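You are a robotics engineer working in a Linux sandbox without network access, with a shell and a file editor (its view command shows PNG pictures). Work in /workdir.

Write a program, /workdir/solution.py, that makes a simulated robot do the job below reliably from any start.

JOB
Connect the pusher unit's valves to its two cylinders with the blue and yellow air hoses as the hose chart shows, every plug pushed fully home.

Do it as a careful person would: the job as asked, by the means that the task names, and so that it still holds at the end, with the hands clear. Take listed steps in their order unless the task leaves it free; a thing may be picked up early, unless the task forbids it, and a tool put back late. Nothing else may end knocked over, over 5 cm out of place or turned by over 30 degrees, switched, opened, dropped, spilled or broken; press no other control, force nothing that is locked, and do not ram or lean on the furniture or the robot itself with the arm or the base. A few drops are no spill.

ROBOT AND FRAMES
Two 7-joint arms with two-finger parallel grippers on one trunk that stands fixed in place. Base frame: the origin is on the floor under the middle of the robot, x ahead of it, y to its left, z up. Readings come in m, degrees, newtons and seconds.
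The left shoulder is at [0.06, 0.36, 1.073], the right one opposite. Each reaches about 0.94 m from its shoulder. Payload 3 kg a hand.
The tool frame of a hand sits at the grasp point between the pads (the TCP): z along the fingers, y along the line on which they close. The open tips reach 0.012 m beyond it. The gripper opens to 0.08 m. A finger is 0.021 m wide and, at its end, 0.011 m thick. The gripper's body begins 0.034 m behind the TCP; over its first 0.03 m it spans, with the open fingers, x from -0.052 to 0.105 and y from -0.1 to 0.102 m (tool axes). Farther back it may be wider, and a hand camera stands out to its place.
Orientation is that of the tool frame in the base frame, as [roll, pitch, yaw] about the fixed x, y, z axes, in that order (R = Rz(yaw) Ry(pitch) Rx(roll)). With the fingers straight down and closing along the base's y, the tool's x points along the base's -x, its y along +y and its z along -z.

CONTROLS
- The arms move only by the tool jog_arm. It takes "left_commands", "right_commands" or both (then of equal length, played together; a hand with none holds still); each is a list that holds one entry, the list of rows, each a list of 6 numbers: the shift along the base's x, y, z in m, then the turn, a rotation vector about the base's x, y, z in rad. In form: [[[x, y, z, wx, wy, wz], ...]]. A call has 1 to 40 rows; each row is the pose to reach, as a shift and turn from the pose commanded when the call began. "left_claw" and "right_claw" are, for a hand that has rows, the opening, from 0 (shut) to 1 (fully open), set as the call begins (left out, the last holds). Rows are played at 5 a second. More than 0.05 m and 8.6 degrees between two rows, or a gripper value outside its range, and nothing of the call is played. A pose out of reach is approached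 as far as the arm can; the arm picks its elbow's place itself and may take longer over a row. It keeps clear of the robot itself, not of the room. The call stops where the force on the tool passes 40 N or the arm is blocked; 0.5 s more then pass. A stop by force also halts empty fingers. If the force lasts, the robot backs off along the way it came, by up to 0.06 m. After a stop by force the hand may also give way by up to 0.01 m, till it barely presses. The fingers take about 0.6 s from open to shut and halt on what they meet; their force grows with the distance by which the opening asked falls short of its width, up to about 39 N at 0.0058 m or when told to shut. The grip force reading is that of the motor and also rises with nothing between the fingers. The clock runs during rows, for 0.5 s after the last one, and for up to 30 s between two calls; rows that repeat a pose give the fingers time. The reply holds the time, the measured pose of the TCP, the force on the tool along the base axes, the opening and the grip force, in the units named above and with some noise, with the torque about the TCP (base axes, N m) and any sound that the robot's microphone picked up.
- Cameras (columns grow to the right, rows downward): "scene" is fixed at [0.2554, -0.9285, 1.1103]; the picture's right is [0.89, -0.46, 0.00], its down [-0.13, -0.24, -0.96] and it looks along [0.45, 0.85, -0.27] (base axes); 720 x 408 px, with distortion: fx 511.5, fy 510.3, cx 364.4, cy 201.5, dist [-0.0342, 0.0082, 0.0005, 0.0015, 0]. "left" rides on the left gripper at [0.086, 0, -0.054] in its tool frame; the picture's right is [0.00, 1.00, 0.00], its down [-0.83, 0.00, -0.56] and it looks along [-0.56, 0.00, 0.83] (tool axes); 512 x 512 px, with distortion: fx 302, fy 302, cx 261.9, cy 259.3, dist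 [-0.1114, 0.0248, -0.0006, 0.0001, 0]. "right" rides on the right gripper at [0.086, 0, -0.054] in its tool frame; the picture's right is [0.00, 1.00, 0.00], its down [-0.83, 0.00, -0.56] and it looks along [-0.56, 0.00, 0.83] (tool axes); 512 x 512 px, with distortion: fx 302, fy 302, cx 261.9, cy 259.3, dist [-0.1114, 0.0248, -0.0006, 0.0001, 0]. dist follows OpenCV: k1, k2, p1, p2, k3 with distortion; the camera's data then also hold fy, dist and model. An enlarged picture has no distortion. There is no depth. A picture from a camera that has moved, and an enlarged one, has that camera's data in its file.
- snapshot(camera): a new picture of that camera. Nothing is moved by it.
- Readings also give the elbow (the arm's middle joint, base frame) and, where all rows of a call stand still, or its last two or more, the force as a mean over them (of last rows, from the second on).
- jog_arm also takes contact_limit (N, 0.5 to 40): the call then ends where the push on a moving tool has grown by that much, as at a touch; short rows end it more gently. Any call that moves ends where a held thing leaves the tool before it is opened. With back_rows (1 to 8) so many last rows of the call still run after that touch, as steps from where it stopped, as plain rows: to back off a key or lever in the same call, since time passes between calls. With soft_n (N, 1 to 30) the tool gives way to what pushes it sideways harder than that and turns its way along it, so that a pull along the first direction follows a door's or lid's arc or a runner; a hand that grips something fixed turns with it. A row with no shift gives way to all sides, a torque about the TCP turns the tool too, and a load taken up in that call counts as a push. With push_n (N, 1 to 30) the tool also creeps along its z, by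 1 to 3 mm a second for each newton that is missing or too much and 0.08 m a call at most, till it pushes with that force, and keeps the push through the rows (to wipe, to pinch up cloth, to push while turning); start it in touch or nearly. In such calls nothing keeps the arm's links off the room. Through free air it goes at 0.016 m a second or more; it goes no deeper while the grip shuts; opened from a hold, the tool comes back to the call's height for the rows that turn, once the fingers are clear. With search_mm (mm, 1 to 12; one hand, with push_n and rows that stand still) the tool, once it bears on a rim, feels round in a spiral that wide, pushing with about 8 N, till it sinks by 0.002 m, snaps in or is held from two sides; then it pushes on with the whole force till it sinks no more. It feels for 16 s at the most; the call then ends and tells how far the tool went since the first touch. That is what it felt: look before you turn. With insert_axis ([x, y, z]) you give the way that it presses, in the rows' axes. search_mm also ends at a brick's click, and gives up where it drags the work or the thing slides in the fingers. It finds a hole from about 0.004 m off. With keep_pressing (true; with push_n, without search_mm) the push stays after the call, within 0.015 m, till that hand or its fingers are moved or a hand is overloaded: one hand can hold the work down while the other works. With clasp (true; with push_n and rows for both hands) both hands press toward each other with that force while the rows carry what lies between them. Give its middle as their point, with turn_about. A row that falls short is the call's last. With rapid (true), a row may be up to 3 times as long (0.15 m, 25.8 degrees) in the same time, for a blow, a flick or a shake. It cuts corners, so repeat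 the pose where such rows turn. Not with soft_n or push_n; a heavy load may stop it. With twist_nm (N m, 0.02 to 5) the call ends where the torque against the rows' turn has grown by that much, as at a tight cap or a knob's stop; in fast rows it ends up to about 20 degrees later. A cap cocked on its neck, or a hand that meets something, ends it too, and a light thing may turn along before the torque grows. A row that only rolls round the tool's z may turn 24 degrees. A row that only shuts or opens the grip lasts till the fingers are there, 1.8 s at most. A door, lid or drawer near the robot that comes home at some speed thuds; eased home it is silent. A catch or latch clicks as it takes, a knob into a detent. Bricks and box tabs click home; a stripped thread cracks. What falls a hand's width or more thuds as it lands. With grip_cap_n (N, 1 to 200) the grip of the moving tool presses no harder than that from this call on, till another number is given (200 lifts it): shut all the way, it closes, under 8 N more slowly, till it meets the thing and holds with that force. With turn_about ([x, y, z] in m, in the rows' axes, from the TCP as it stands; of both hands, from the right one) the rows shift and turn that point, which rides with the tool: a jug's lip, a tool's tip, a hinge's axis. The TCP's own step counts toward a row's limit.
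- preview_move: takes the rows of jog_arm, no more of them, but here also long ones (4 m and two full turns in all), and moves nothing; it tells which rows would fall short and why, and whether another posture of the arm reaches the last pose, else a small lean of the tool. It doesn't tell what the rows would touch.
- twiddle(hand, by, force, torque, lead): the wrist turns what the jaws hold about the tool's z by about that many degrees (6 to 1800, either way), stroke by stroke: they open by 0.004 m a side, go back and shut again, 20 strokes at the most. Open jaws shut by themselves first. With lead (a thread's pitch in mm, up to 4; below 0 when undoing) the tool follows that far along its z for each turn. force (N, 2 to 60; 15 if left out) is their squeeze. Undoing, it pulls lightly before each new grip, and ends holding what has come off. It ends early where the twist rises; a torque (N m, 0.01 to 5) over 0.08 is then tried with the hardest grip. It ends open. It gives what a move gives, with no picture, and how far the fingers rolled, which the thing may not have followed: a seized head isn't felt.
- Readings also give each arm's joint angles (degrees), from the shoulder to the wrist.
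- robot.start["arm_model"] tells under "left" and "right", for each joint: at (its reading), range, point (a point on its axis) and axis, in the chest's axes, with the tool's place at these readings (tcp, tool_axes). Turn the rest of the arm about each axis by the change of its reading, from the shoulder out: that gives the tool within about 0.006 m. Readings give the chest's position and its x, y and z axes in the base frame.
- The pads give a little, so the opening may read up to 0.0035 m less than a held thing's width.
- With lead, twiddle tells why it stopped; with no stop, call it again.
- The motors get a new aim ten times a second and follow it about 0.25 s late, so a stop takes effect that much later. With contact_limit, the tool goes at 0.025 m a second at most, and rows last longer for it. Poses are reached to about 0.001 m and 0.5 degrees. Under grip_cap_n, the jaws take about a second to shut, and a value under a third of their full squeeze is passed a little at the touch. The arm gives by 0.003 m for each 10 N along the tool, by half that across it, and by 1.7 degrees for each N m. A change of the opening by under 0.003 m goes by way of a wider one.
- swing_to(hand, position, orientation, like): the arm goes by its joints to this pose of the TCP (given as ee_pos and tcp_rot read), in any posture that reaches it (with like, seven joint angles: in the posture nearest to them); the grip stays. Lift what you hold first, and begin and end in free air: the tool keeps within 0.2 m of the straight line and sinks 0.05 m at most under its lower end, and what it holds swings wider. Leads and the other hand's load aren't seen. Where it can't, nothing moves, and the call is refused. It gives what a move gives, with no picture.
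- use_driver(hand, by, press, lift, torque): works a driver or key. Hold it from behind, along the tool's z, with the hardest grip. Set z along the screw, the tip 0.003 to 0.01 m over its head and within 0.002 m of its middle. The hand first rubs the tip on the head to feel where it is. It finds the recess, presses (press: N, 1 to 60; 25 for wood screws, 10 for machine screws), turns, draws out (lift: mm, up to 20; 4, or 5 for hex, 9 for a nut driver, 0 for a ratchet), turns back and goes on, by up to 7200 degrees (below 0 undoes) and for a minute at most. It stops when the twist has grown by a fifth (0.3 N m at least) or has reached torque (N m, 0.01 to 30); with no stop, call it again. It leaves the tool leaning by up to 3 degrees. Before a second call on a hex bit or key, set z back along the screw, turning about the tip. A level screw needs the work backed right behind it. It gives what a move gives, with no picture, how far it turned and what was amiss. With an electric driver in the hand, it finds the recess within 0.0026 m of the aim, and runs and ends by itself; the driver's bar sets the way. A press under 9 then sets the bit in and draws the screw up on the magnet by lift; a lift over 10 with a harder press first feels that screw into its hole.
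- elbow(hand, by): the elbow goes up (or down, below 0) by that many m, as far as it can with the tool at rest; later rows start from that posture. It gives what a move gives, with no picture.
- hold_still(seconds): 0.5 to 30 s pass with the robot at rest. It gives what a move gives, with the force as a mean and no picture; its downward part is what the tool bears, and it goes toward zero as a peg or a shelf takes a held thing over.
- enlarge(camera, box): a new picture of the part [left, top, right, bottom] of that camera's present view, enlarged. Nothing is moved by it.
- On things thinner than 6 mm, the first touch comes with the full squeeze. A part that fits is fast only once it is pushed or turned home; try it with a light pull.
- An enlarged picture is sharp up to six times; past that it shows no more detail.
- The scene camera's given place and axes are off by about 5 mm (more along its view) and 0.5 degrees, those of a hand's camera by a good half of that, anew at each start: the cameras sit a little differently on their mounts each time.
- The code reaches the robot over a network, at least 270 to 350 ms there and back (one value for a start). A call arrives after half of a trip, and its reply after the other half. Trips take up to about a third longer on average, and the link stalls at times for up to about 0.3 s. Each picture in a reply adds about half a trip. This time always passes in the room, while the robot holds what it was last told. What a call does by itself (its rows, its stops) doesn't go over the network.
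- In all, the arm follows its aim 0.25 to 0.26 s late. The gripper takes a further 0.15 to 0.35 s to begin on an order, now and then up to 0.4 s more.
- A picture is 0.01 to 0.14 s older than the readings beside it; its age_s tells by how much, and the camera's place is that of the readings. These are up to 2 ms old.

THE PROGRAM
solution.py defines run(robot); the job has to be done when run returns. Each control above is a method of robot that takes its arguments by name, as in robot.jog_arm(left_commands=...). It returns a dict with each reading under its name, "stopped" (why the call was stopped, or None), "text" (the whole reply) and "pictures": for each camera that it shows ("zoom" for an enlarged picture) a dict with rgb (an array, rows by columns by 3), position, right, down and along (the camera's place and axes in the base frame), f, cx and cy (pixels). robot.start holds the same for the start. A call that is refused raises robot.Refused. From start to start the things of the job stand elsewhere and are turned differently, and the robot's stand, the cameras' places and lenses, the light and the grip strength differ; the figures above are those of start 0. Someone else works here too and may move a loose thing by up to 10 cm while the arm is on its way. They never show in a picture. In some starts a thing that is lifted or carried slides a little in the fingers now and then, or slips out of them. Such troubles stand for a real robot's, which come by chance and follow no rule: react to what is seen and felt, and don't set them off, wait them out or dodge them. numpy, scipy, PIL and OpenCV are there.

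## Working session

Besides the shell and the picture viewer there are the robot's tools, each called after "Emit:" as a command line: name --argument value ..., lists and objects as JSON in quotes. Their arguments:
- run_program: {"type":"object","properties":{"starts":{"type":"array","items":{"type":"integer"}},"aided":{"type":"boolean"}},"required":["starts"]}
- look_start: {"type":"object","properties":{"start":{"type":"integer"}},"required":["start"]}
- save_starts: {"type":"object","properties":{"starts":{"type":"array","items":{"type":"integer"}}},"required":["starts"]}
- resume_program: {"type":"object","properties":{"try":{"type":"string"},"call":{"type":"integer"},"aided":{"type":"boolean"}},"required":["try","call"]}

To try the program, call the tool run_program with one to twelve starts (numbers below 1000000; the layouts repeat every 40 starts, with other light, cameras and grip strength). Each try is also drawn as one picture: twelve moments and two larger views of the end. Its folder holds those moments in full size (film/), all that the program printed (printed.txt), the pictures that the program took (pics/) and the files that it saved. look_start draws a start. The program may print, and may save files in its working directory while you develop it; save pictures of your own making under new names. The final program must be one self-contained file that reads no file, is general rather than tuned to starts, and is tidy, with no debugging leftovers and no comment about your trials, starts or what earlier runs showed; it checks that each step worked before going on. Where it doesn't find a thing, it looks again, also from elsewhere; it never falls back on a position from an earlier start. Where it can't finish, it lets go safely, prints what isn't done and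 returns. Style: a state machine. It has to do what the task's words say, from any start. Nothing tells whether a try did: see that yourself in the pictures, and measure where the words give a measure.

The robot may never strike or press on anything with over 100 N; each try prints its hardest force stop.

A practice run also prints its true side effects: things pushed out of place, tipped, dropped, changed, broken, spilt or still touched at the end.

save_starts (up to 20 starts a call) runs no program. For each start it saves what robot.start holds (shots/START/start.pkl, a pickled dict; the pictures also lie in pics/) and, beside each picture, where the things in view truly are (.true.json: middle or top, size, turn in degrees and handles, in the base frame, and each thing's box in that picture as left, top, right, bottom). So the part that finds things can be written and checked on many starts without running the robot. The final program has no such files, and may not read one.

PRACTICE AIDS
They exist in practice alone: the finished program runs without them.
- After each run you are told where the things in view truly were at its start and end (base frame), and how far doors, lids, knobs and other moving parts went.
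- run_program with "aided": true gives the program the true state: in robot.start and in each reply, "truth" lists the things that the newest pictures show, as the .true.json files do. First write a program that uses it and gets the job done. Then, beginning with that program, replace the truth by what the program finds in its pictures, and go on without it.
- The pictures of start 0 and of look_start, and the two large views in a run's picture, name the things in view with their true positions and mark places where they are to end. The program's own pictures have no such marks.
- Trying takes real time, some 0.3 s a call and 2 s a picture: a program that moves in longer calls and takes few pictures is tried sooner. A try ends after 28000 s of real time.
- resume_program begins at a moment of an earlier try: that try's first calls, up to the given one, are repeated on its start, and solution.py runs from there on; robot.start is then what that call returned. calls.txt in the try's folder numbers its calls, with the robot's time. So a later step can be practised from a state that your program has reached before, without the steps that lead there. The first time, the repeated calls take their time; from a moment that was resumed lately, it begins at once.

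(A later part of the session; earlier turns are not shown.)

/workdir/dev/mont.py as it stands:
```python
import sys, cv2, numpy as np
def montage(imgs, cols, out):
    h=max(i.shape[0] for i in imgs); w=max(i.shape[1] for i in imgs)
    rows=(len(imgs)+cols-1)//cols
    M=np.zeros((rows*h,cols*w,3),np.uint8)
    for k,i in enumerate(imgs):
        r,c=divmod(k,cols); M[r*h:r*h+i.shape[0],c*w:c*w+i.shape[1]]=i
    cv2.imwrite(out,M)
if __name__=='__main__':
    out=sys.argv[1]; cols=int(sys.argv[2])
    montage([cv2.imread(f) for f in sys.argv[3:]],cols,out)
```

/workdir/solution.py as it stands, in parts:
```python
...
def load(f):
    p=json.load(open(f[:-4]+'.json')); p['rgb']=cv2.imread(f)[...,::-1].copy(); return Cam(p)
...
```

View /workdir/dev/m.png

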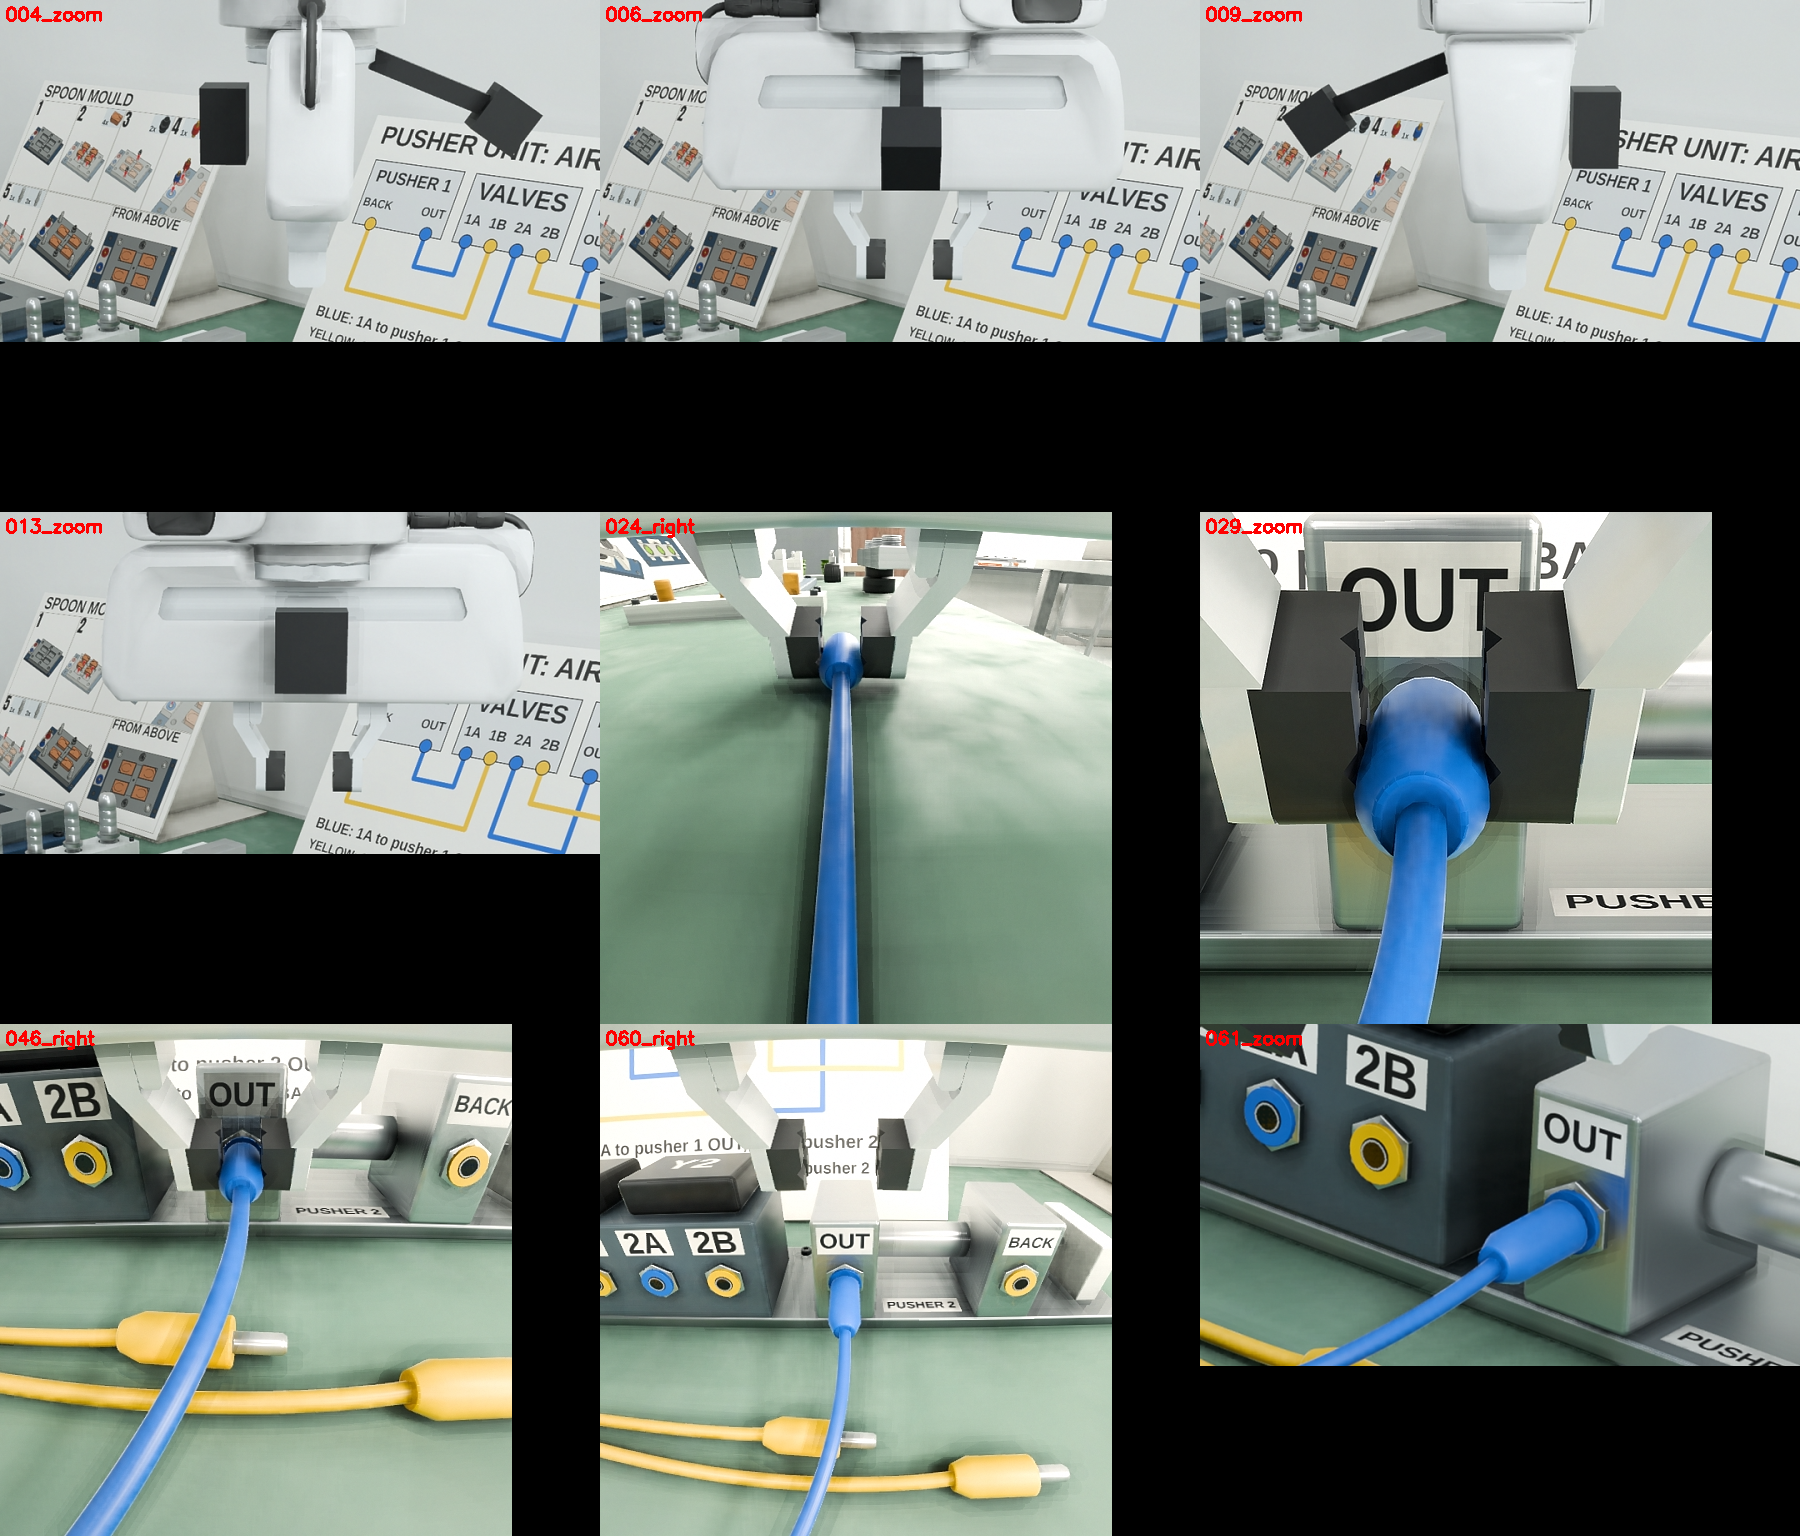

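```bash
cd /workdir; mkdir -p src; cat > src/a_head.py <<'E'
"""Connects the pusher unit's valves to its cylinders with the four air hoses.

The right arm does the work and its hand camera does the looking; the left arm
stands aside. All planning is done in the unit's own frame, which is found from
the eight coloured port rings: the origin is in the middle of the row of ports,
x points into the ports, y along the row to the left, z up.
"""
from dataclasses import dataclass
from itertools import combinations

import cv2
import numpy as np
from scipy.optimize import least_squares
from scipy.spatial import cKDTree
from scipy.spatial.transform import Rotation

BLUE, YELLOW = 0, 1

# The unit's ports: place along the row (m) and colour.
PORTS = {
    "pusher 1 BACK": (0.205, YELLOW), "pusher 1 OUT": (0.115, BLUE),
    "1A": (0.054, BLUE), "1B": (0.018, YELLOW), "2A": (-0.018, BLUE), "2B": (-0.054, YELLOW),
    "pusher 2 OUT": (-0.115, BLUE), "pusher 2 BACK": (-0.205, YELLOW),
}
# The hose chart; the left port of each pair comes first.
CHART = [("pusher 1 OUT", "1A"), ("pusher 1 BACK", "1B"), ("2A", "pusher 2 OUT"), ("2B", "pusher 2 BACK")]

TABLE = -0.035                  # the table top in the unit's frame
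RING_R = 0.0085
UP = np.array([0.0, 0.0, 1.0])


# ---------------------------------------------------------------- geometry

def turn(axis, degrees):
    return Rotation.from_euler(axis, degrees, degrees=True).as_matrix()


def hand_axes(yaw, tilt=0.0):
    """Tool axes with the fingers down and tipped forward by tilt, the camera behind them."""
    return turn("z", yaw) @ turn("y", -tilt) @ np.diag([-1.0, 1.0, -1.0])


def direction(heading, pitch=0.0):
    h, p = np.broadcast_arrays(np.radians(heading), np.radians(pitch))
    return np.stack([np.cos(p) * np.cos(h), np.cos(p) * np.sin(h), np.sin(p)], -1)


def wrap(degrees):
    return (degrees + 180.0) % 360.0 - 180.0


def box_corners(x, y, z):
    return np.array([[a, b, c] for a in x for b in y for c in z], float)


def port_place(name):
    return np.array([0.0, PORTS[name][0], 0.0])


@dataclass
class Frame:
    """A place and axes, given in an outer frame."""
    p: np.ndarray
    R: np.ndarray

    def outer(self, points):
        return points @ self.R.T + self.p

    def inner(self, points):
        return (points - self.p) @ self.R

    def __matmul__(self, other):
        return Frame(self.outer(other.p), self.R @ other.R)

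    def inverse(self):
        return Frame(-self.p @ self.R, self.R.T)


IDENTITY = Frame(np.zeros(3), np.eye(3))


def tool_frame(reply, side="right"):
    return Frame(np.array(reply[side + "_ee_pos"], float), turn("xyz", reply[side + "_tcp_rot"]))


def camera_frame(picture):
    u, _, vt = np.linalg.svd(np.array([picture["right"], picture["down"], picture["along"]], float).T)
    return Frame(np.array(picture["position"], float), u @ vt)

E
cat > src/b_view.py <<'E'

# ---------------------------------------------------------------- pictures

class View:
    """A picture of the hand camera, with the camera's frame and the tool's."""

    def __init__(self, picture, camera, tool):
        self.rgb = np.asarray(picture["rgb"])
        self.camera, self.tool = camera, tool
        self.K = np.array([[picture["f"], 0, picture["cx"]],
                           [0, picture.get("fy", picture["f"]), picture["cy"]], [0, 0, 1.0]])
        self.dist = np.array(picture.get("dist", np.zeros(5)), float)
        self.masks = None
        self.clear = np.ones(self.rgb.shape[:2], np.float32)

    def project(self, points, camera=None):
        c = (camera or self.camera).inner(points)
        depth = np.maximum(c[..., 2], 1e-3)
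        x, y = c[..., 0] / depth, c[..., 1] / depth
        r2 = np.minimum(x * x + y * y, 3.0)
        k1, k2, p1, p2, k3 = self.dist
        g = 1 + r2 * (k1 + r2 * (k2 + r2 * k3))
        u = x * g + 2 * p1 * x * y + p2 * (r2 + 2 * x * x)
        v = y * g + p1 * (r2 + 2 * y * y) + 2 * p2 * x * y
        return np.stack([self.K[0, 0] * u + self.K[0, 2], self.K[1, 1] * v + self.K[1, 2]], -1)

    def rays(self, pixels):
        flat = cv2.undistortPointsIter(np.asarray(pixels, float).reshape(-1, 1, 2), self.K, self.dist,
                                       None, None, (cv2.TERM_CRITERIA_COUNT, 20, 0)).reshape(-1, 2)
        return np.c_[flat, np.ones(len(flat))] @ self.camera.R.T

    def pixel_size(self, point):
        return self.camera.inner(point)[..., 2] / self.K[0, 0]

    def hide_hand(self, opening):
        """Marks the pixels that the hand's own fingers and body cover."""
        half = opening / 2
        parts = [box_corners((-0.03, 0.022), (y, y + 0.04), (-0.045, -0.032)) for y in np.arange(-0.1, 0.1, 0.04)]
        for side in (-1, 1):
            pad = box_corners((-0.012, 0.012), (side * (half - 0.002), side * (half + 0.014)), (-0.008, 0.014))
            root = box_corners((-0.012, 0.012), (side * (half + 0.002), side * (half + 0.028)), (-0.036, -0.02))
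            parts.append(np.r_[pad, root])
        for part in parts:
            outline = cv2.convexHull(np.round(self.project(self.tool.outer(part))).astype(np.int32))
            cv2.fillConvexPoly(self.clear, outline, 0.0)

    def classify(self, gains):
        """How blue and how yellow each pixel is, from 0 to 1, once the colour cast is taken out."""
        rgb = cv2.GaussianBlur(self.rgb.astype(np.float32), (0, 0), 0.6) * gains.astype(np.float32)
        r, g, b = rgb[..., 0], rgb[..., 1], rgb[..., 2]
        light = rgb.max(-1) + 12.0
        blue = (b - 0.7 * g - 0.3 * r) / light
        yellow = np.minimum(r - b, 3 * (r - 0.85 * g)) / light
        self.masks = [np.clip((blue - 0.06) / 0.26, 0, 1), np.clip((yellow - 0.08) / 0.32, 0, 1)]
        self.balanced = rgb


def sample(image, pixels):
    """The image's values at these pixels, interpolated; 0 outside it."""
    pixels = np.asarray(pixels, np.float32)
    flat = pixels.reshape(-1, 2)
    padded = np.zeros((-(-len(flat) // 512) * 512, 2), np.float32)
    padded[:len(flat)] = flat
    values = cv2.remap(image, padded.reshape(-1, 512, 2), None, cv2.INTER_LINEAR)
    return values.reshape((-1,) + image.shape[2:])[:len(flat)].reshape(pixels.shape[:-1] + image.shape[2:])


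def colour_gains(view):
    """Channel gains that bring the green table, the commonest greenish thing in view, to its own colour."""
    rgb = cv2.blur(view.rgb.astype(np.float32), (5, 5))[view.clear > 0] + 1.0
    green = np.log(rgb[:, 1] ** 2 / (rgb[:, 0] * rgb[:, 2]))
    table = (green > 0.2) & (np.abs(np.log(rgb[:, 0] / rgb[:, 2])) < 0.5)
    if table.mean() < 0.05:
        return np.ones(3)
    colour = np.median(rgb[table] / rgb[table, 1:2], axis=0)
    cast = np.sqrt(colour[2] / colour[0] / 1.05)
    return np.array([cast, 1.0, 1.0 / cast])


# ---------------------------------------------------------------- finding the unit

def round_spots(view):
    """Middles, diameters and colours of the small round blue and yellow spots."""
    spots = []
    for colour in (BLUE, YELLOW):
        mask = ((view.masks[colour] > 0.5) & (view.clear > 0)).astype(np.uint8)
        for contour in cv2.findContours(mask, cv2.RETR_EXTERNAL, cv2.CHAIN_APPROX_NONE)[0]:
            hull = cv2.convexHull(contour)
            m = cv2.moments(hull)
            _, radius = cv2.minEnclosingCircle(hull)
            if m["m00"] > 12 and m["m00"] > 0.4 * np.pi * radius ** 2:
                spots.append((m["m10"] / m["m00"], m["m01"] / m["m00"], 2 * radius + 1, colour))
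    return np.array(spots).reshape(-1, 4)


def find_port_row(view):
    """The unit's frame from one picture: the level row of rings with the right colours, gaps and sizes."""
    spots = round_spots(view)
    if len(spots) < 5:
        return None
    rays = view.rays(spots[:, :2])
    drop = rays[:, :2] / np.maximum(-rays[:, 2:], 1e-3)
    places = np.array([port_place(name) for name in PORTS])
    colours = np.array([colour for _, colour in PORTS.values()])
    best, best_score = None, 4.0
    for i, j in combinations(np.argsort(-drop[:, 1]), 2):
        across = drop[i] - drop[j]
        yaw = np.degrees(np.arctan2(-across[0], across[1]))
        for a, b in combinations(range(len(places)), 2):
            height = (places[a, 1] - places[b, 1]) / max(np.linalg.norm(across), 1e-6)
            if spots[i, 3] != colours[a] or spots[j, 3] != colours[b] or b - a < 3 or not 0.1 < height < 0.7:
                continue
            axes = turn("z", yaw)
            unit = Frame(view.camera.p + np.r_[drop[i], -1.0] * height - axes @ places[a], axes)
            points = unit.outer(places)
            size = 2 * RING_R / view.pixel_size(points)
            miss = np.linalg.norm(view.project(points)[:, None] - spots[:, :2], axis=2) / size[:, None]
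            alike = (spots[:, 3] == colours[:, None]) & (np.abs(spots[:, 2] / size[:, None] - 1) < 0.35)
            score = np.where(alike, np.clip(1 - (miss / 0.35) ** 2, 0, 1), 0).max(1).sum()
            if score > best_score:
                best, best_score = unit, score
    return best


def ring_middle(view, unit, name):
    """The pixel at the middle of a port's ring, from the ring's outer edge; None unless it is all in sight."""
    angles = np.linspace(0, 2 * np.pi, 48, endpoint=False)
    spokes = np.c_[0 * angles, np.cos(angles), np.sin(angles)]
    radii = np.linspace(0.7, 1.35, 40)
    middle = port_place(name)
    spots = round_spots(view)
    spots = spots[spots[:, 3] == PORTS[name][1]]
    expected = view.project(unit.outer(middle))
    if not len(spots):
        return None
    found = spots[np.argmin(np.linalg.norm(spots[:, :2] - expected, axis=1)), :2]
    if np.linalg.norm(found - expected) * view.pixel_size(unit.outer(middle)) > 0.012:
        return None
    lines = view.project(unit.outer(middle + RING_R * radii[None, :, None] * spokes[:, None])) - expected
    rim = view.project(unit.outer(middle + RING_R * spokes)) - expected
    for _ in range(3):
        if sample(view.clear, found + lines).min() < 0.5:
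            return None
        inside = sample(view.masks[PORTS[name][1]], found + lines)
        reach = radii[0] + inside.mean(1) * (radii[-1] - radii[0])
        found = found + 2 * ((reach - reach.mean())[:, None] * rim).mean(0)
    return found if np.abs(reach - 1).max() < 0.3 and reach.std() < 0.08 else None


def calibrate(sightings, unit):
    """Fits the unit's frame and the camera's mounting error to sightings (view, port, pixel) of the rings."""
    def frames(q):
        return (Frame(unit.p + q[:3], unit.R @ turn("z", np.degrees(q[3]))),
                Frame(q[4:7], Rotation.from_rotvec(q[7:10]).as_matrix()))

    def misses(q):
        fitted, error = frames(q)
        pixels = [(view.project(fitted.outer(port_place(name)), view.camera @ error) - pixel) * 302 / view.K[0, 0]
                  for view, name, pixel in sightings]
        return np.r_[np.ravel(pixels), q[4:7] / 0.03, q[7:10] / 0.1]

    fit = least_squares(misses, np.zeros(10), loss="soft_l1", f_scale=0.3, x_scale=0.01)
    return frames(fit.x) + (np.median(np.abs(fit.fun[:-6])),)

E
cat > src/c_arm.py <<'E'

# ---------------------------------------------------------------- the arm

class Arm:
    """Moves one arm to poses given in the work frame, and takes its camera's pictures."""

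    def __init__(self, robot, side):
        self.robot, self.side = robot, side
        self.work = IDENTITY
        self.reply = robot.start
        self.command = tool_frame(robot.start, side)
        self.mount = self.command.inverse() @ camera_frame(robot.start["pictures"][side])
        self.camera_error = IDENTITY
        self.gains = None

    @property
    def pose(self):
        """The measured pose."""
        return self.work.inverse() @ tool_frame(self.reply, self.side)

    @property
    def aim(self):
        """The commanded pose."""
        return self.work.inverse() @ self.command

    @property
    def force(self):
        reading = self.reply.get(self.side + "_mean force", self.reply[self.side + "_wrist_force"])
        return np.array(reading) @ self.work.R

    @property
    def width(self):
        return self.reply[self.side + "_width"]

    def rows(self, poses, step, turn_step):
        """Poses in the base frame that lead through the given ones in small enough steps."""
        rows, last = [], self.command
        for pose in poses:
            goal = self.work @ pose
            shift, swing = goal.p - last.p, Rotation.from_matrix(goal.R @ last.R.T).as_rotvec()
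            count = int(np.ceil(max(np.linalg.norm(shift) / step, np.degrees(np.linalg.norm(swing)) / turn_step, 1e-6)))
            for k in np.arange(1, count + 1) / count:
                rows.append(Frame(last.p + k * shift, Rotation.from_rotvec(k * swing).as_matrix() @ last.R))
            last = goal
        return rows

    def offsets(self, rows):
        return [[np.r_[row.p - self.command.p, Rotation.from_matrix(row.R @ self.command.R.T).as_rotvec()].tolist()
                 for row in rows]]

    def move(self, *poses, opening=None, step=0.04, turn_step=8.0, rest=0, **options):
        """Goes through the poses; False if it was stopped on the way."""
        rows = self.rows(poses or [self.aim], step, turn_step)
        rows += [rows[-1]] * rest
        if opening is not None:
            options[self.side + "_claw"] = float(np.clip(opening / 0.08, 0, 1))
        while rows:
            part, rows = rows[:40], rows[40:]
            self.reply = self.robot.jog_arm(**{self.side + "_commands": self.offsets(part)}, **options)
            if self.reply["stopped"]:
                self.command = tool_frame(self.reply, self.side)
                return False
            self.command = part[-1]
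        return True

    def view(self, picture):
        given = camera_frame(picture)
        inward = self.work.inverse()
        view = View(picture, inward @ given @ self.camera_error, inward @ given @ self.mount.inverse())
        view.hide_hand(self.width)
        if self.gains is None:
            self.gains = colour_gains(view)
        view.classify(self.gains)
        return view

    def look(self):
        return self.view(self.robot.snapshot(camera=self.side)["pictures"][self.side])

E
cat > dev/collect.py <<'E'
import pickle
def run(robot):
    left=Arm(robot,'left'); arm=Arm(robot,'right')
    left.move(Frame(np.array([0.35,0.5,1.12]),hand_axes(0)))
    arm.move(Frame(np.array([0.62,-0.15,1.0]),hand_axes(0,5)),rest=1)
    v=arm.look(); unit=find_port_row(v)
    print('rough',unit and unit.p.round(4))
    if unit is None: return
    views=[v]
    for x,y,z,yaw,tilt in [(-0.08,0.10,0.10,0,28),(-0.09,0.06,0.11,-45,12),(-0.09,-0.06,0.11,45,12),(-0.08,-0.10,0.10,0,28),(-0.07,0,0.14,0,-12)]:
        arm.move(unit@Frame(np.array([x,y,z]),hand_axes(yaw,tilt)),rest=2)
        views.append(arm.look())
    S=[(v,n,ring_middle(v,unit,n)) for v in views for n in PORTS]; S=[s for s in S if s[2] is not None]
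    unit,err,miss=calibrate(S,unit)
    print('unit',len(S),unit.p.round(4),np.degrees(np.arctan2(unit.R[1,0],unit.R[0,0])).round(2),err.p.round(4),np.degrees(Rotation.from_matrix(err.R).as_rotvec()).round(2),round(miss,3))
    arm.work=unit; arm.camera_error=err
    for x,y,z,tilt in [(-0.17,-0.22,0.235,0),(-0.10,-0.08,0.21,-15),(-0.10,0.08,0.21,-15),(-0.17,0.22,0.235,0)]:
        arm.move(Frame(np.array([x,y,z]),hand_axes(0,tilt)),rest=1)
        arm.look()
    pickle.dump((unit.p,unit.R,err.p,err.R,arm.mount.p,arm.mount.R,arm.gains),open('cal.pkl','wb'))
E
cat src/a_head.py src/b_view.py src/c_arm.py > dev/lib.py; cat dev/lib.py dev/collect.py > solution.py
cd dev; python3 - <<'E'
from lib import *
import pickle,time
for s in range(40):
    d=pickle.load(open(f'../shots/{s}/start.pkl','rb')); p=d['pictures']['right']
    v=View(p,camera_frame(p),tool_frame(d)); v.hide_hand(0.08); g=colour_gains(v); v.classify(g)
    t=time.time(); u=find_port_row(v)
    print(s,g.round(2),p['cx'],p['cy'],u and u.p.round(3),len(round_spots(v)),round(time.time()-t,2),end=' | ' if s%2==0 else '\n')
E
```

```text
0 [1. 1. 1.] 261.9 259.3 [ 0.798 -0.179  0.772] 8 0.05 | 1 [1. 1. 1.] 261.9 259.3 [ 0.794 -0.178  0.777] 15 0.13
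2 [1.05 1.   0.95] 261.9 259.3 [ 0.8   -0.132  0.77 ] 6 0.02 | 3 [0.95 1.   1.05] 261.9 259.3 [ 0.796 -0.128  0.771] 12 0.07
4 [1.03 1.   0.97] 261.9 259.3 [ 0.796 -0.181  0.776] 9 0.05 | 5 [1.06 1.   0.94] 261.9 259.3 [ 0.797 -0.185  0.772] 9 0.04
6 [0.99 1.   1.01] 261.9 259.3 [ 0.794 -0.18   0.774] 13 0.09 | 7 [0.94 1.   1.06] 261.9 259.3 [ 0.794 -0.132  0.773] 9 0.05
8 [1. 1. 1.] 261.9 259.3 [ 0.8   -0.181  0.774] 10 0.05 | 9 [1.02 1.   0.98] 261.9 259.3 [ 0.794 -0.181  0.772] 13 0.09
10 [1.02 1.   0.98] 261.9 259.3 [ 0.795 -0.178  0.777] 10 0.08 | 11 [1.02 1.   0.98] 261.9 259.3 None 7 0.04
12 [0.99 1.   1.01] 261.9 259.3 [ 0.79  -0.177  0.785] 12 0.08 | 13 [0.99 1.   1.01] 261.9 259.3 [ 0.793 -0.18   0.776] 18 0.18
14 [0.97 1.   1.04] 261.9 259.3 [ 0.794 -0.18   0.774] 7 0.03 | 15 [0.95 1.   1.05] 261.9 259.3 [ 0.797 -0.181  0.77 ] 9 0.04
16 [1.02 1.   0.98] 261.9 259.3 None 6 0.02 | 17 [1.02 1.   0.98] 261.9 259.3 [ 0.803 -0.132  0.772] 10 0.05
18 [0.99 1.   1.01] 261.9 259.3 None 8 0.04 | 19 [1. 1. 1.] 261.9 259.3 None 8 0.04
20 [0.95 1.   1.05] 261.9 259.3 None 7 0.03 | 21 [0.97 1.   1.03] 261.9 259.3 [ 0.794 -0.178  0.777] 18 0.17
22 [0.99 1.   1.01] 261.9 259.3 [ 0.794 -0.182  0.782] 8 0.04 | 23 [1.02 1.   0.98] 261.9 259.3 None 7 0.03
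24 [0.96 1.   1.04] 261.9 259.3 [ 0.797 -0.18   0.771] 7 0.03 | 25 [0.99 1.   1.01] 261.9 259.3 [ 0.795 -0.177  0.777] 13 0.13
26 [1.02 1.   0.98] 261.9 259.3 [ 0.792 -0.181  0.772] 5 0.01 | 27 [0.99 1.   1.01] 261.9 259.3 [ 1.184 -0.156  0.831] 17 0.15
28 [1.02 1.   0.98] 261.9 259.3 [ 0.791 -0.13   0.774] 9 0.05 | 29 [1.03 1.   0.97] 261.9 259.3 [ 0.801 -0.132  0.769] 16 0.14
30 [1.02 1.   0.98] 261.9 259.3 [ 0.795 -0.18   0.775] 15 0.13 | 31 [1.01 1.   0.99] 261.9 259.3 [ 0.792 -0.131  0.777] 6 0.02
32 [1. 1. 1.] 261.9 259.3 None 8 0.04 | 33 [0.99 1.   1.01] 261.9 259.3 None 7 0.03
34 [1.04 1.   0.96] 261.9 259.3 None 7 0.03 | 35 [1.02 1.   0.98] 261.9 259.3 [ 0.798 -0.183  0.77 ] 6 0.02
36 [1.01 1.   0.99] 261.9 259.3 [ 0.792 -0.183  0.774] 13 0.1 | 37 [1.03 1.   0.97] 261.9 259.3 None 6 0.02
38 [1.01 1.   0.99] 261.9 259.3 [ 0.787 -0.179  0.777] 13 0.1 | 39 [1.04 1.   0.96] 261.9 259.3 [ 0.793 -0.13   0.771] 13 0.1
```

Emit:
run_program --starts '[2,5,15,19,21,36]'

```text
start 2: the program ran to its end; ended at 35 s after 21 calls; force stops 0; side effects: none; picture: runs/009_start2/film.png
truly, at the start (base frame, m): blue air hose middle [0.713, -0.225, 0.743]; blue hose plug middle [0.692, -0.034, 0.747], turned -174.0 degrees; blue hose plug middle [0.736, -0.416, 0.747], turned 7.0 degrees; yellow air hose middle [0.621, -0.143, 0.743]; yellow hose plug middle [0.632, 0.049, 0.747], turned 177.0 degrees; yellow hose plug middle [0.611, -0.335, 0.747], turned -3.0 degrees; blue air hose middle [0.674, -0.043, 0.743]; blue hose plug middle [0.694, 0.148, 0.747], turned 174.0 degrees; blue hose plug middle [0.657, -0.234, 0.747], turned -6.0 degrees; yellow air hose middle [0.758, -0.244, 0.743]; yellow hose plug middle [0.743, -0.052, 0.747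], turned -175.0 degrees; yellow hose plug middle [0.774, -0.435, 0.747], turned 5.0 degrees
truly, at the end (base frame, m): blue air hose middle [0.713, -0.225, 0.743]; blue hose plug middle [0.692, -0.034, 0.747], turned -174.0 degrees; blue hose plug middle [0.736, -0.416, 0.747], turned 7.0 degrees; yellow air hose middle [0.621, -0.143, 0.743]; yellow hose plug middle [0.632, 0.049, 0.747], turned 177.0 degrees; yellow hose plug middle [0.611, -0.335, 0.747], turned -3.0 degrees; blue air hose middle [0.674, -0.043, 0.743]; blue hose plug middle [0.694, 0.148, 0.747], turned 174.0 degrees; blue hose plug middle [0.657, -0.234, 0.747], turned -6.0 degrees; yellow air hose middle [0.758, -0.244, 0.743]; yellow hose plug middle [0.743, -0.052, 0.747], turned -175.0 degrees; yellow hose plug middle [0.774, -0.435, 0.747], turned 5.0 degrees; guide pillar middle [0.7, 0.275, 0.784], turned 0.0 degrees; guide pillar middle [0.75, 0.275, 0.784], turned 0.0 degrees; guide pillar middle [0.8, 0.275, 0.784], turned 0.0 degrees; thick guide pillar middle [0.85, 0.275, 0.784], turned 0.0 degrees
rough [ 0.7993 -0.1311  0.7706]
unit 33 [ 0.796  -0.1294  0.7748] -0.01 [ 0.0026 -0.0009 -0.0062] [-0.17 -0.14 -0.26] 0.17

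start 5: the program ran to its end; ended at 34 s after 21 calls; force stops 0; side effects: none; picture: runs/009_start5/film.png
truly, at the start (base frame, m): blue air hose middle [0.691, -0.295, 0.743]; blue hose plug middle [0.758, -0.115, 0.747], turned 161.0 degrees; blue hose plug middle [0.63, -0.476, 0.747], turned -16.0 degrees; yellow air hose middle [0.69, -0.094, 0.745]; yellow hose plug middle [0.623, 0.085, 0.747], turned -162.0 degrees; yellow hose plug middle [0.778, -0.264, 0.747], turned 27.0 degrees; blue air hose middle [0.709, -0.264, 0.745]; blue hose plug middle [0.661, -0.079, 0.747], turned -162.0 degrees; blue hose plug middle [0.74, -0.453, 0.747], turned 5.0 degrees; yellow air hose middle [0.647, -0.193, 0.746]; yellow hose plug middle [0.721, -0.016, 0.747], turned -22.0 degrees; yellow hose plug middle [0.562, -0.365, 0.747], turned 155.0 degrees; guide pillar middle [0.7, 0.225, 0.784], turned 0.0 degrees; guide pillar middle [0.75, 0.225, 0.784], turned 0.0 degrees; cavity insert middle [0.62, 0.315, 0.752], turned 6.0 degrees; guide pillar middle [0.8, 0.225, 0.784], turned 0.0 degrees
truly, at the end (base frame, m): blue air hose middle [0.691, -0.295, 0.743]; blue hose plug middle [0.758, -0.115, 0.747], turned 161.0 degrees; blue hose plug middle [0.63, -0.476, 0.747], turned -16.0 degrees; yellow air hose middle [0.69, -0.094, 0.745]; yellow hose plug middle [0.623, 0.085, 0.747], turned -162.0 degrees; yellow hose plug middle [0.778, -0.264, 0.747], turned 27.0 degrees; blue air hose middle [0.709, -0.264, 0.745]; blue hose plug middle [0.661, -0.079, 0.747], turned -162.0 degrees; blue hose plug middle [0.74, -0.453, 0.747], turned 5.0 degrees; yellow air hose middle [0.647, -0.193, 0.746]; yellow hose plug middle [0.721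, -0.016, 0.747], turned -22.0 degrees; yellow hose plug middle [0.562, -0.365, 0.747], turned 155.0 degrees; guide pillar middle [0.7, 0.225, 0.784], turned 0.0 degrees; guide pillar middle [0.75, 0.225, 0.784], turned 0.0 degrees; guide pillar middle [0.8, 0.225, 0.784], turned 0.0 degrees; thick guide pillar middle [0.85, 0.225, 0.784], turned 0.0 degrees
rough [ 0.7971 -0.1849  0.7743]
unit 28 [ 0.7957 -0.1813  0.7759] 0.02 [ 0.0012  0.0001 -0.0027] [-0.    0.32  0.12] 0.164

start 15: the program ran to its end; ended at 33 s after 21 calls; force stops 0; side effects: none; picture: runs/009_start15/film.png
truly, at the start (base frame, m): blue air hose middle [0.603, -0.093, 0.743]; blue hose plug middle [0.61, 0.099, 0.747], turned 178.0 degrees; blue hose plug middle [0.597, -0.285, 0.747], turned -2.0 degrees; yellow air hose middle [0.64, -0.157, 0.743]; yellow hose plug middle [0.638, 0.035, 0.747], turned -179.0 degrees; yellow hose plug middle [0.644, -0.349, 0.747], turned 1.0 degrees; blue air hose middle [0.719, -0.276, 0.743]; blue hose plug middle [0.664, -0.093, 0.747], turned -163.0 degrees; blue hose plug middle [0.769, -0.462, 0.747], turned 12.0 degrees; yellow air hose middle [0.739, -0.188, 0.745]; yellow hose plug middle [0.726, -0.003, 0.747], turned -161.0 degrees; yellow hose plug middle [0.674, -0.361, 0.747], turned -50.0 degrees; guide pillar middle [0.7, 0.225, 0.784], turned 0.0 degrees; guide pillar middle [0.75, 0.225, 0.784], turned 0.0 degrees; guide pillar middle [0.8, 0.225, 0.784], turned 0.0 degrees; cavity insert middle [0.62, 0.315, 0.752], turned 6.0 degrees
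truly, at the end (base frame, m): blue air hose middle [0.603, -0.093, 0.743]; blue hose plug middle [0.61, 0.099, 0.747], turned 178.0 degrees; blue hose plug middle [0.597, -0.285, 0.747], turned -2.0 degrees; yellow air hose middle [0.64, -0.157, 0.743]; yellow hose plug middle [0.638, 0.035, 0.747], turned -179.0 degrees; yellow hose plug middle [0.644, -0.349, 0.747], turned 1.0 degrees; blue air hose middle [0.719, -0.276, 0.743]; blue hose plug middle [0.664, -0.093, 0.747], turned -163.0 degrees; blue hose plug middle [0.769, -0.462, 0.747], turned 12.0 degrees; yellow air hose middle [0.739, -0.188, 0.745]; yellow hose plug middle [0.726, -0.003, 0.747], turned -161.0 degrees; yellow hose plug middle [0.674, -0.361, 0.747], turned -50.0 degrees; guide pillar middle [0.7, 0.225, 0.784], turned 0.0 degrees; guide pillar middle [0.75, 0.225, 0.784], turned 0.0 degrees; guide pillar middle [0.8, 0.225, 0.784], turned 0.0 degrees; thick guide pillar middle [0.85, 0.225, 0.784], turned 0.0 degrees
rough [ 0.8    -0.1811  0.7702]
unit 33 [ 0.7962 -0.1806  0.7756] 0.01 [-0.0023  0.0006 -0.0062] [-0.06  0.34  0.29] 0.14

start 19: the program ran to its end; ended at 33 s after 21 calls; force stops 0; side effects: none; picture: runs/009_start19/film.png
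truly, at the start (base frame, m): blue air hose middle [0.731, -0.048, 0.745]; blue hose plug middle [0.675, 0.135, 0.747], turned -160.0 degrees; blue hose plug middle [0.774, -0.235, 0.747], turned 10.0 degrees; yellow air hose middle [0.618, -0.08, 0.743]; yellow hose plug middle [0.619, 0.112, 0.747], turned -180.0 degrees; yellow hose plug middle [0.62, -0.272, 0.747], turned 0.0 degrees; blue air hose middle [0.708, -0.079, 0.743]; blue hose plug middle [0.767, 0.103, 0.747], turned -19.0 degrees; blue hose plug middle [0.652, -0.263, 0.747], turned 165.0 degrees; yellow air hose middle [0.673, -0.058, 0.745]; yellow hose plug middle [0.659, 0.131, 0.747], turned -3.0 degrees; yellow hose plug middle [0.738, -0.235, 0.747], turned -137.0 degrees; guide pillar middle [0.7, 0.275, 0.784], turned 0.0 degrees; guide pillar middle [0.75, 0.275, 0.784], turned 0.0 degrees; guide pillar middle [0.8, 0.275, 0.784], turned 0.0 degrees; cavity insert middle [0.62, 0.365, 0.752], turned 6.0 degrees
truly, at the end (base frame, m): blue air hose middle [0.731, -0.048, 0.745]; blue hose plug middle [0.675, 0.135, 0.747], turned -160.0 degrees; blue hose plug middle [0.774, -0.235, 0.747], turned 10.0 degrees; yellow air hose middle [0.618, -0.08, 0.743]; yellow hose plug middle [0.619, 0.112, 0.747], turned -180.0 degrees; blue air hose middle [0.708, -0.079, 0.743]; blue hose plug middle [0.767, 0.103, 0.747], turned -19.0 degrees; yellow air hose middle [0.673, -0.058, 0.745]; yellow hose plug middle [0.659, 0.131, 0.747], turned -3.0 degrees; yellow hose plug middle [0.738, -0.235, 0.747], turned -137.0 degrees; guide pillar middle [0.7, 0.275, 0.784], turned 0.0 degrees; guide pillar middle [0.75, 0.275, 0.784], turned 0.0 degrees; guide pillar middle [0.8, 0.275, 0.784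], turned 0.0 degrees; thick guide pillar middle [0.85, 0.275, 0.784], turned 0.0 degrees; cavity insert middle [0.62, 0.365, 0.752], turned 6.0 degrees; cavity insert middle [0.62, 0.455, 0.752], turned -97.0 degrees
rough [ 0.7961 -0.1312  0.7707]
unit 31 [ 0.7948 -0.1303  0.7756] 0.04 [ 0.0008  0.0012 -0.0047] [-0.13  0.03  0.08] 0.138

start 21: the program ran to its end; ended at 35 s after 21 calls; force stops 0; side effects: none; picture: runs/009_start21/film.png
truly, at the start (base frame, m): blue air hose middle [0.582, -0.146, 0.743]; blue hose plug middle [0.597, 0.045, 0.747], turned 176.0 degrees; blue hose plug middle [0.57, -0.338, 0.747], turned -4.0 degrees; yellow air hose middle [0.652, -0.286, 0.743]; yellow hose plug middle [0.634, -0.095, 0.747], turned -174.0 degrees; yellow hose plug middle [0.672, -0.477, 0.747], turned 6.0 degrees; blue air hose middle [0.735, -0.113, 0.743]; blue hose plug middle [0.74, 0.079, 0.747], turned 179.0 degrees; blue hose plug middle [0.733, -0.305, 0.747], turned -1.0 degrees; yellow air hose middle [0.696, -0.225, 0.743]; yellow hose plug middle [0.717, -0.035, 0.747], turned 174.0 degrees; yellow hose plug middle [0.678, -0.417, 0.747], turned -6.0 degrees; guide pillar middle [0.7, 0.225, 0.784], turned 0.0 degrees; guide pillar middle [0.75, 0.225, 0.784], turned 0.0 degrees; cavity insert middle [0.62, 0.315, 0.752], turned 6.0 degrees; guide pillar middle [0.8, 0.225, 0.784], turned 0.0 degrees
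truly, at the end (base frame, m): blue air hose middle [0.582, -0.146, 0.743]; blue hose plug middle [0.597, 0.045, 0.747], turned 176.0 degrees; blue hose plug middle [0.57, -0.338, 0.747], turned -4.0 degrees; yellow air hose middle [0.652, -0.286, 0.743]; yellow hose plug middle [0.634, -0.095, 0.747], turned -174.0 degrees; yellow hose plug middle [0.672, -0.477, 0.747], turned 6.0 degrees; blue air hose middle [0.735, -0.113, 0.743]; blue hose plug middle [0.74, 0.079, 0.747], turned 179.0 degrees; blue hose plug middle [0.733, -0.305, 0.747], turned -1.0 degrees; yellow air hose middle [0.696, -0.225, 0.743]; yellow hose plug middle [0.717, -0.035, 0.747], turned 174.0 degrees; yellow hose plug middle [0.678, -0.417, 0.747], turned -6.0 degrees; guide pillar middle [0.7, 0.225, 0.784], turned 0.0 degrees; guide pillar middle [0.75, 0.225, 0.784], turned 0.0 degrees; guide pillar middle [0.8, 0.225, 0.784], turned 0.0 degrees; thick guide pillar middle [0.85, 0.225, 0.784], turned 0.0 degrees
rough [ 0.7925 -0.178   0.7779]
unit 27 [ 0.7952 -0.1794  0.7756] -0.03 [-0.0023  0.0013  0.0034] [0.03 0.12 0.05] 0.157

start 36: the program ran to its end; ended at 35 s after 21 calls; force stops 0; side effects: none; picture: runs/009_start36/film.png
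truly, at the start (base frame, m): blue air hose middle [0.64, -0.314, 0.746]; blue hose plug middle [0.589, -0.129, 0.747], turned -163.0 degrees; blue hose plug middle [0.701, -0.496, 0.747], turned 19.0 degrees; yellow air hose middle [0.64, -0.203, 0.743]; yellow hose plug middle [0.634, -0.012, 0.747], turned -171.0 degrees; yellow hose plug middle [0.619, -0.394, 0.747], turned -10.0 degrees; blue air hose middle [0.743, -0.274, 0.743]; blue hose plug middle [0.733, -0.083, 0.747], turned -177.0 degrees; blue hose plug middle [0.756, -0.466, 0.747], turned 3.0 degrees; yellow air hose middle [0.701, -0.08, 0.743]; yellow hose plug middle [0.674, 0.111, 0.747], turned -172.0 degrees; yellow hose plug middle [0.73, -0.269, 0.747], turned 8.0 degrees; guide pillar middle [0.7, 0.225, 0.784], turned 0.0 degrees; guide pillar middle [0.75, 0.225, 0.784], turned 0.0 degrees; cavity insert middle [0.62, 0.315, 0.752], turned 6.0 degrees; guide pillar middle [0.8, 0.225, 0.784], turned 0.0 degrees
truly, at the end (base frame, m): blue air hose middle [0.64, -0.314, 0.746]; blue hose plug middle [0.589, -0.129, 0.747], turned -163.0 degrees; blue hose plug middle [0.701, -0.496, 0.747], turned 19.0 degrees; yellow air hose middle [0.64, -0.203, 0.743]; yellow hose plug middle [0.634, -0.012, 0.747], turned -171.0 degrees; yellow hose plug middle [0.619, -0.394, 0.747], turned -10.0 degrees; blue air hose middle [0.743, -0.274, 0.743]; blue hose plug middle [0.733, -0.083, 0.747], turned -177.0 degrees; blue hose plug middle [0.756, -0.466, 0.747], turned 3.0 degrees; yellow air hose middle [0.701, -0.08, 0.743]; yellow hose plug middle [0.674, 0.111, 0.747], turned -172.0 degrees; yellow hose plug middle [0.73, -0.269, 0.747], turned 8.0 degrees; guide pillar middle [0.7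, 0.225, 0.784], turned 0.0 degrees; guide pillar middle [0.75, 0.225, 0.784], turned 0.0 degrees; guide pillar middle [0.8, 0.225, 0.784], turned 0.0 degrees; thick guide pillar middle [0.85, 0.225, 0.784], turned 0.0 degrees
rough [ 0.7916 -0.1822  0.7749]
unit 31 [ 0.7957 -0.1796  0.7759] 0.06 [0.0011 0.0024 0.0018] [-0.24  0.22 -0.1 ] 0.161
```

```bash
cd /workdir; ls runs; for d in $(ls -d runs/* | tail -6); do echo $d; cat $d/printed.txt; done
```

```text
002_start1
004_start0
005_start1
006_start1
007_start13
008_start1
009_start15
009_start19
009_start2
009_start21
009_start36
009_start5
runs/009_start15
rough [ 0.8    -0.1811  0.7702]
unit 33 [ 0.7962 -0.1806  0.7756] 0.01 [-0.0023  0.0006 -0.0062] [-0.06  0.34  0.29] 0.14
runs/009_start19
rough [ 0.7961 -0.1312  0.7707]
unit 31 [ 0.7948 -0.1303  0.7756] 0.04 [ 0.0008  0.0012 -0.0047] [-0.13  0.03  0.08] 0.138
runs/009_start2
rough [ 0.7993 -0.1311  0.7706]
unit 33 [ 0.796  -0.1294  0.7748] -0.01 [ 0.0026 -0.0009 -0.0062] [-0.17 -0.14 -0.26] 0.17
runs/009_start21
rough [ 0.7925 -0.178   0.7779]
unit 27 [ 0.7952 -0.1794  0.7756] -0.03 [-0.0023  0.0013  0.0034] [0.03 0.12 0.05] 0.157
runs/009_start36
rough [ 0.7916 -0.1822  0.7749]
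unit 31 [ 0.7957 -0.1796  0.7759] 0.06 [0.0011 0.0024 0.0018] [-0.24  0.22 -0.1 ] 0.161
runs/009_start5
rough [ 0.7971 -0.1849  0.7743]
unit 28 [ 0.7957 -0.1813  0.7759] 0.02 [ 0.0012  0.0001 -0.0027] [-0.    0.32  0.12] 0.164
```

```bash
cd /workdir/dev; cat > io_.py <<'E'
import glob,json,pickle,os
import numpy as np, cv2
from mont import montage
def pic(f):
    p=json.load(open(f[:-4]+'.json')); p['rgb']=cv2.imread(f)[...,::-1].copy(); return p
def mkarm(L,run):
    up,uR,ep,eR,mp,mR,g=pickle.load(open(run+'/cal.pkl','rb'))
    a=L.Arm.__new__(L.Arm); a.side='right'; a.work=L.Frame(up,uR); a.camera_error=L.Frame(ep,eR); a.mount=L.Frame(mp,mR); a.gains=g; a.reply={'right_width':0.08}
    return a
def ortho(L,v,img,z,res=0.001,x=(0.02,-0.32),y=(0.45,-0.45)):
    X,Y=np.meshgrid(np.arange(x[0],x[1],-res),np.arange(y[0],y[1],-res),indexing='ij')
    return L.sample(img,v.project(np.stack([X,Y,0*X+z],-1)))
E
python3 - <<'E'
import lib as L
from io_ import *
ims=[]
for s in [2,5,21,36]:
    run=f'../runs/009_start{s}'; a=mkarm(L,run)
    V=[a.view(pic(f)) for f in sorted(glob.glob(run+'/pics/*right.png'))[-4:]]
    v=V[1]
    ims.append((ortho(L,v,v.rgb,L.TABLE+0.003)*(0.5+0.5*ortho(L,v,v.clear,L.TABLE)[...,None])).astype(np.uint8)[...,::-1].copy())
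    W=np.array([ortho(L,v,v.clear,L.TABLE+0.003) for v in V])
    M=[sum(w*ortho(L,v,v.masks[c],L.TABLE+0.003) for v,w in zip(V,W))/np.maximum(W.sum(0),1e-3) for c in (0,1)]
    ims.append(np.clip(np.stack([M[0]*255,M[1]*255+W.sum(0)*12,M[1]*255],-1),0,255).astype(np.uint8))
montage(ims,2,'m.png')
E
```

```text
(no output)
```

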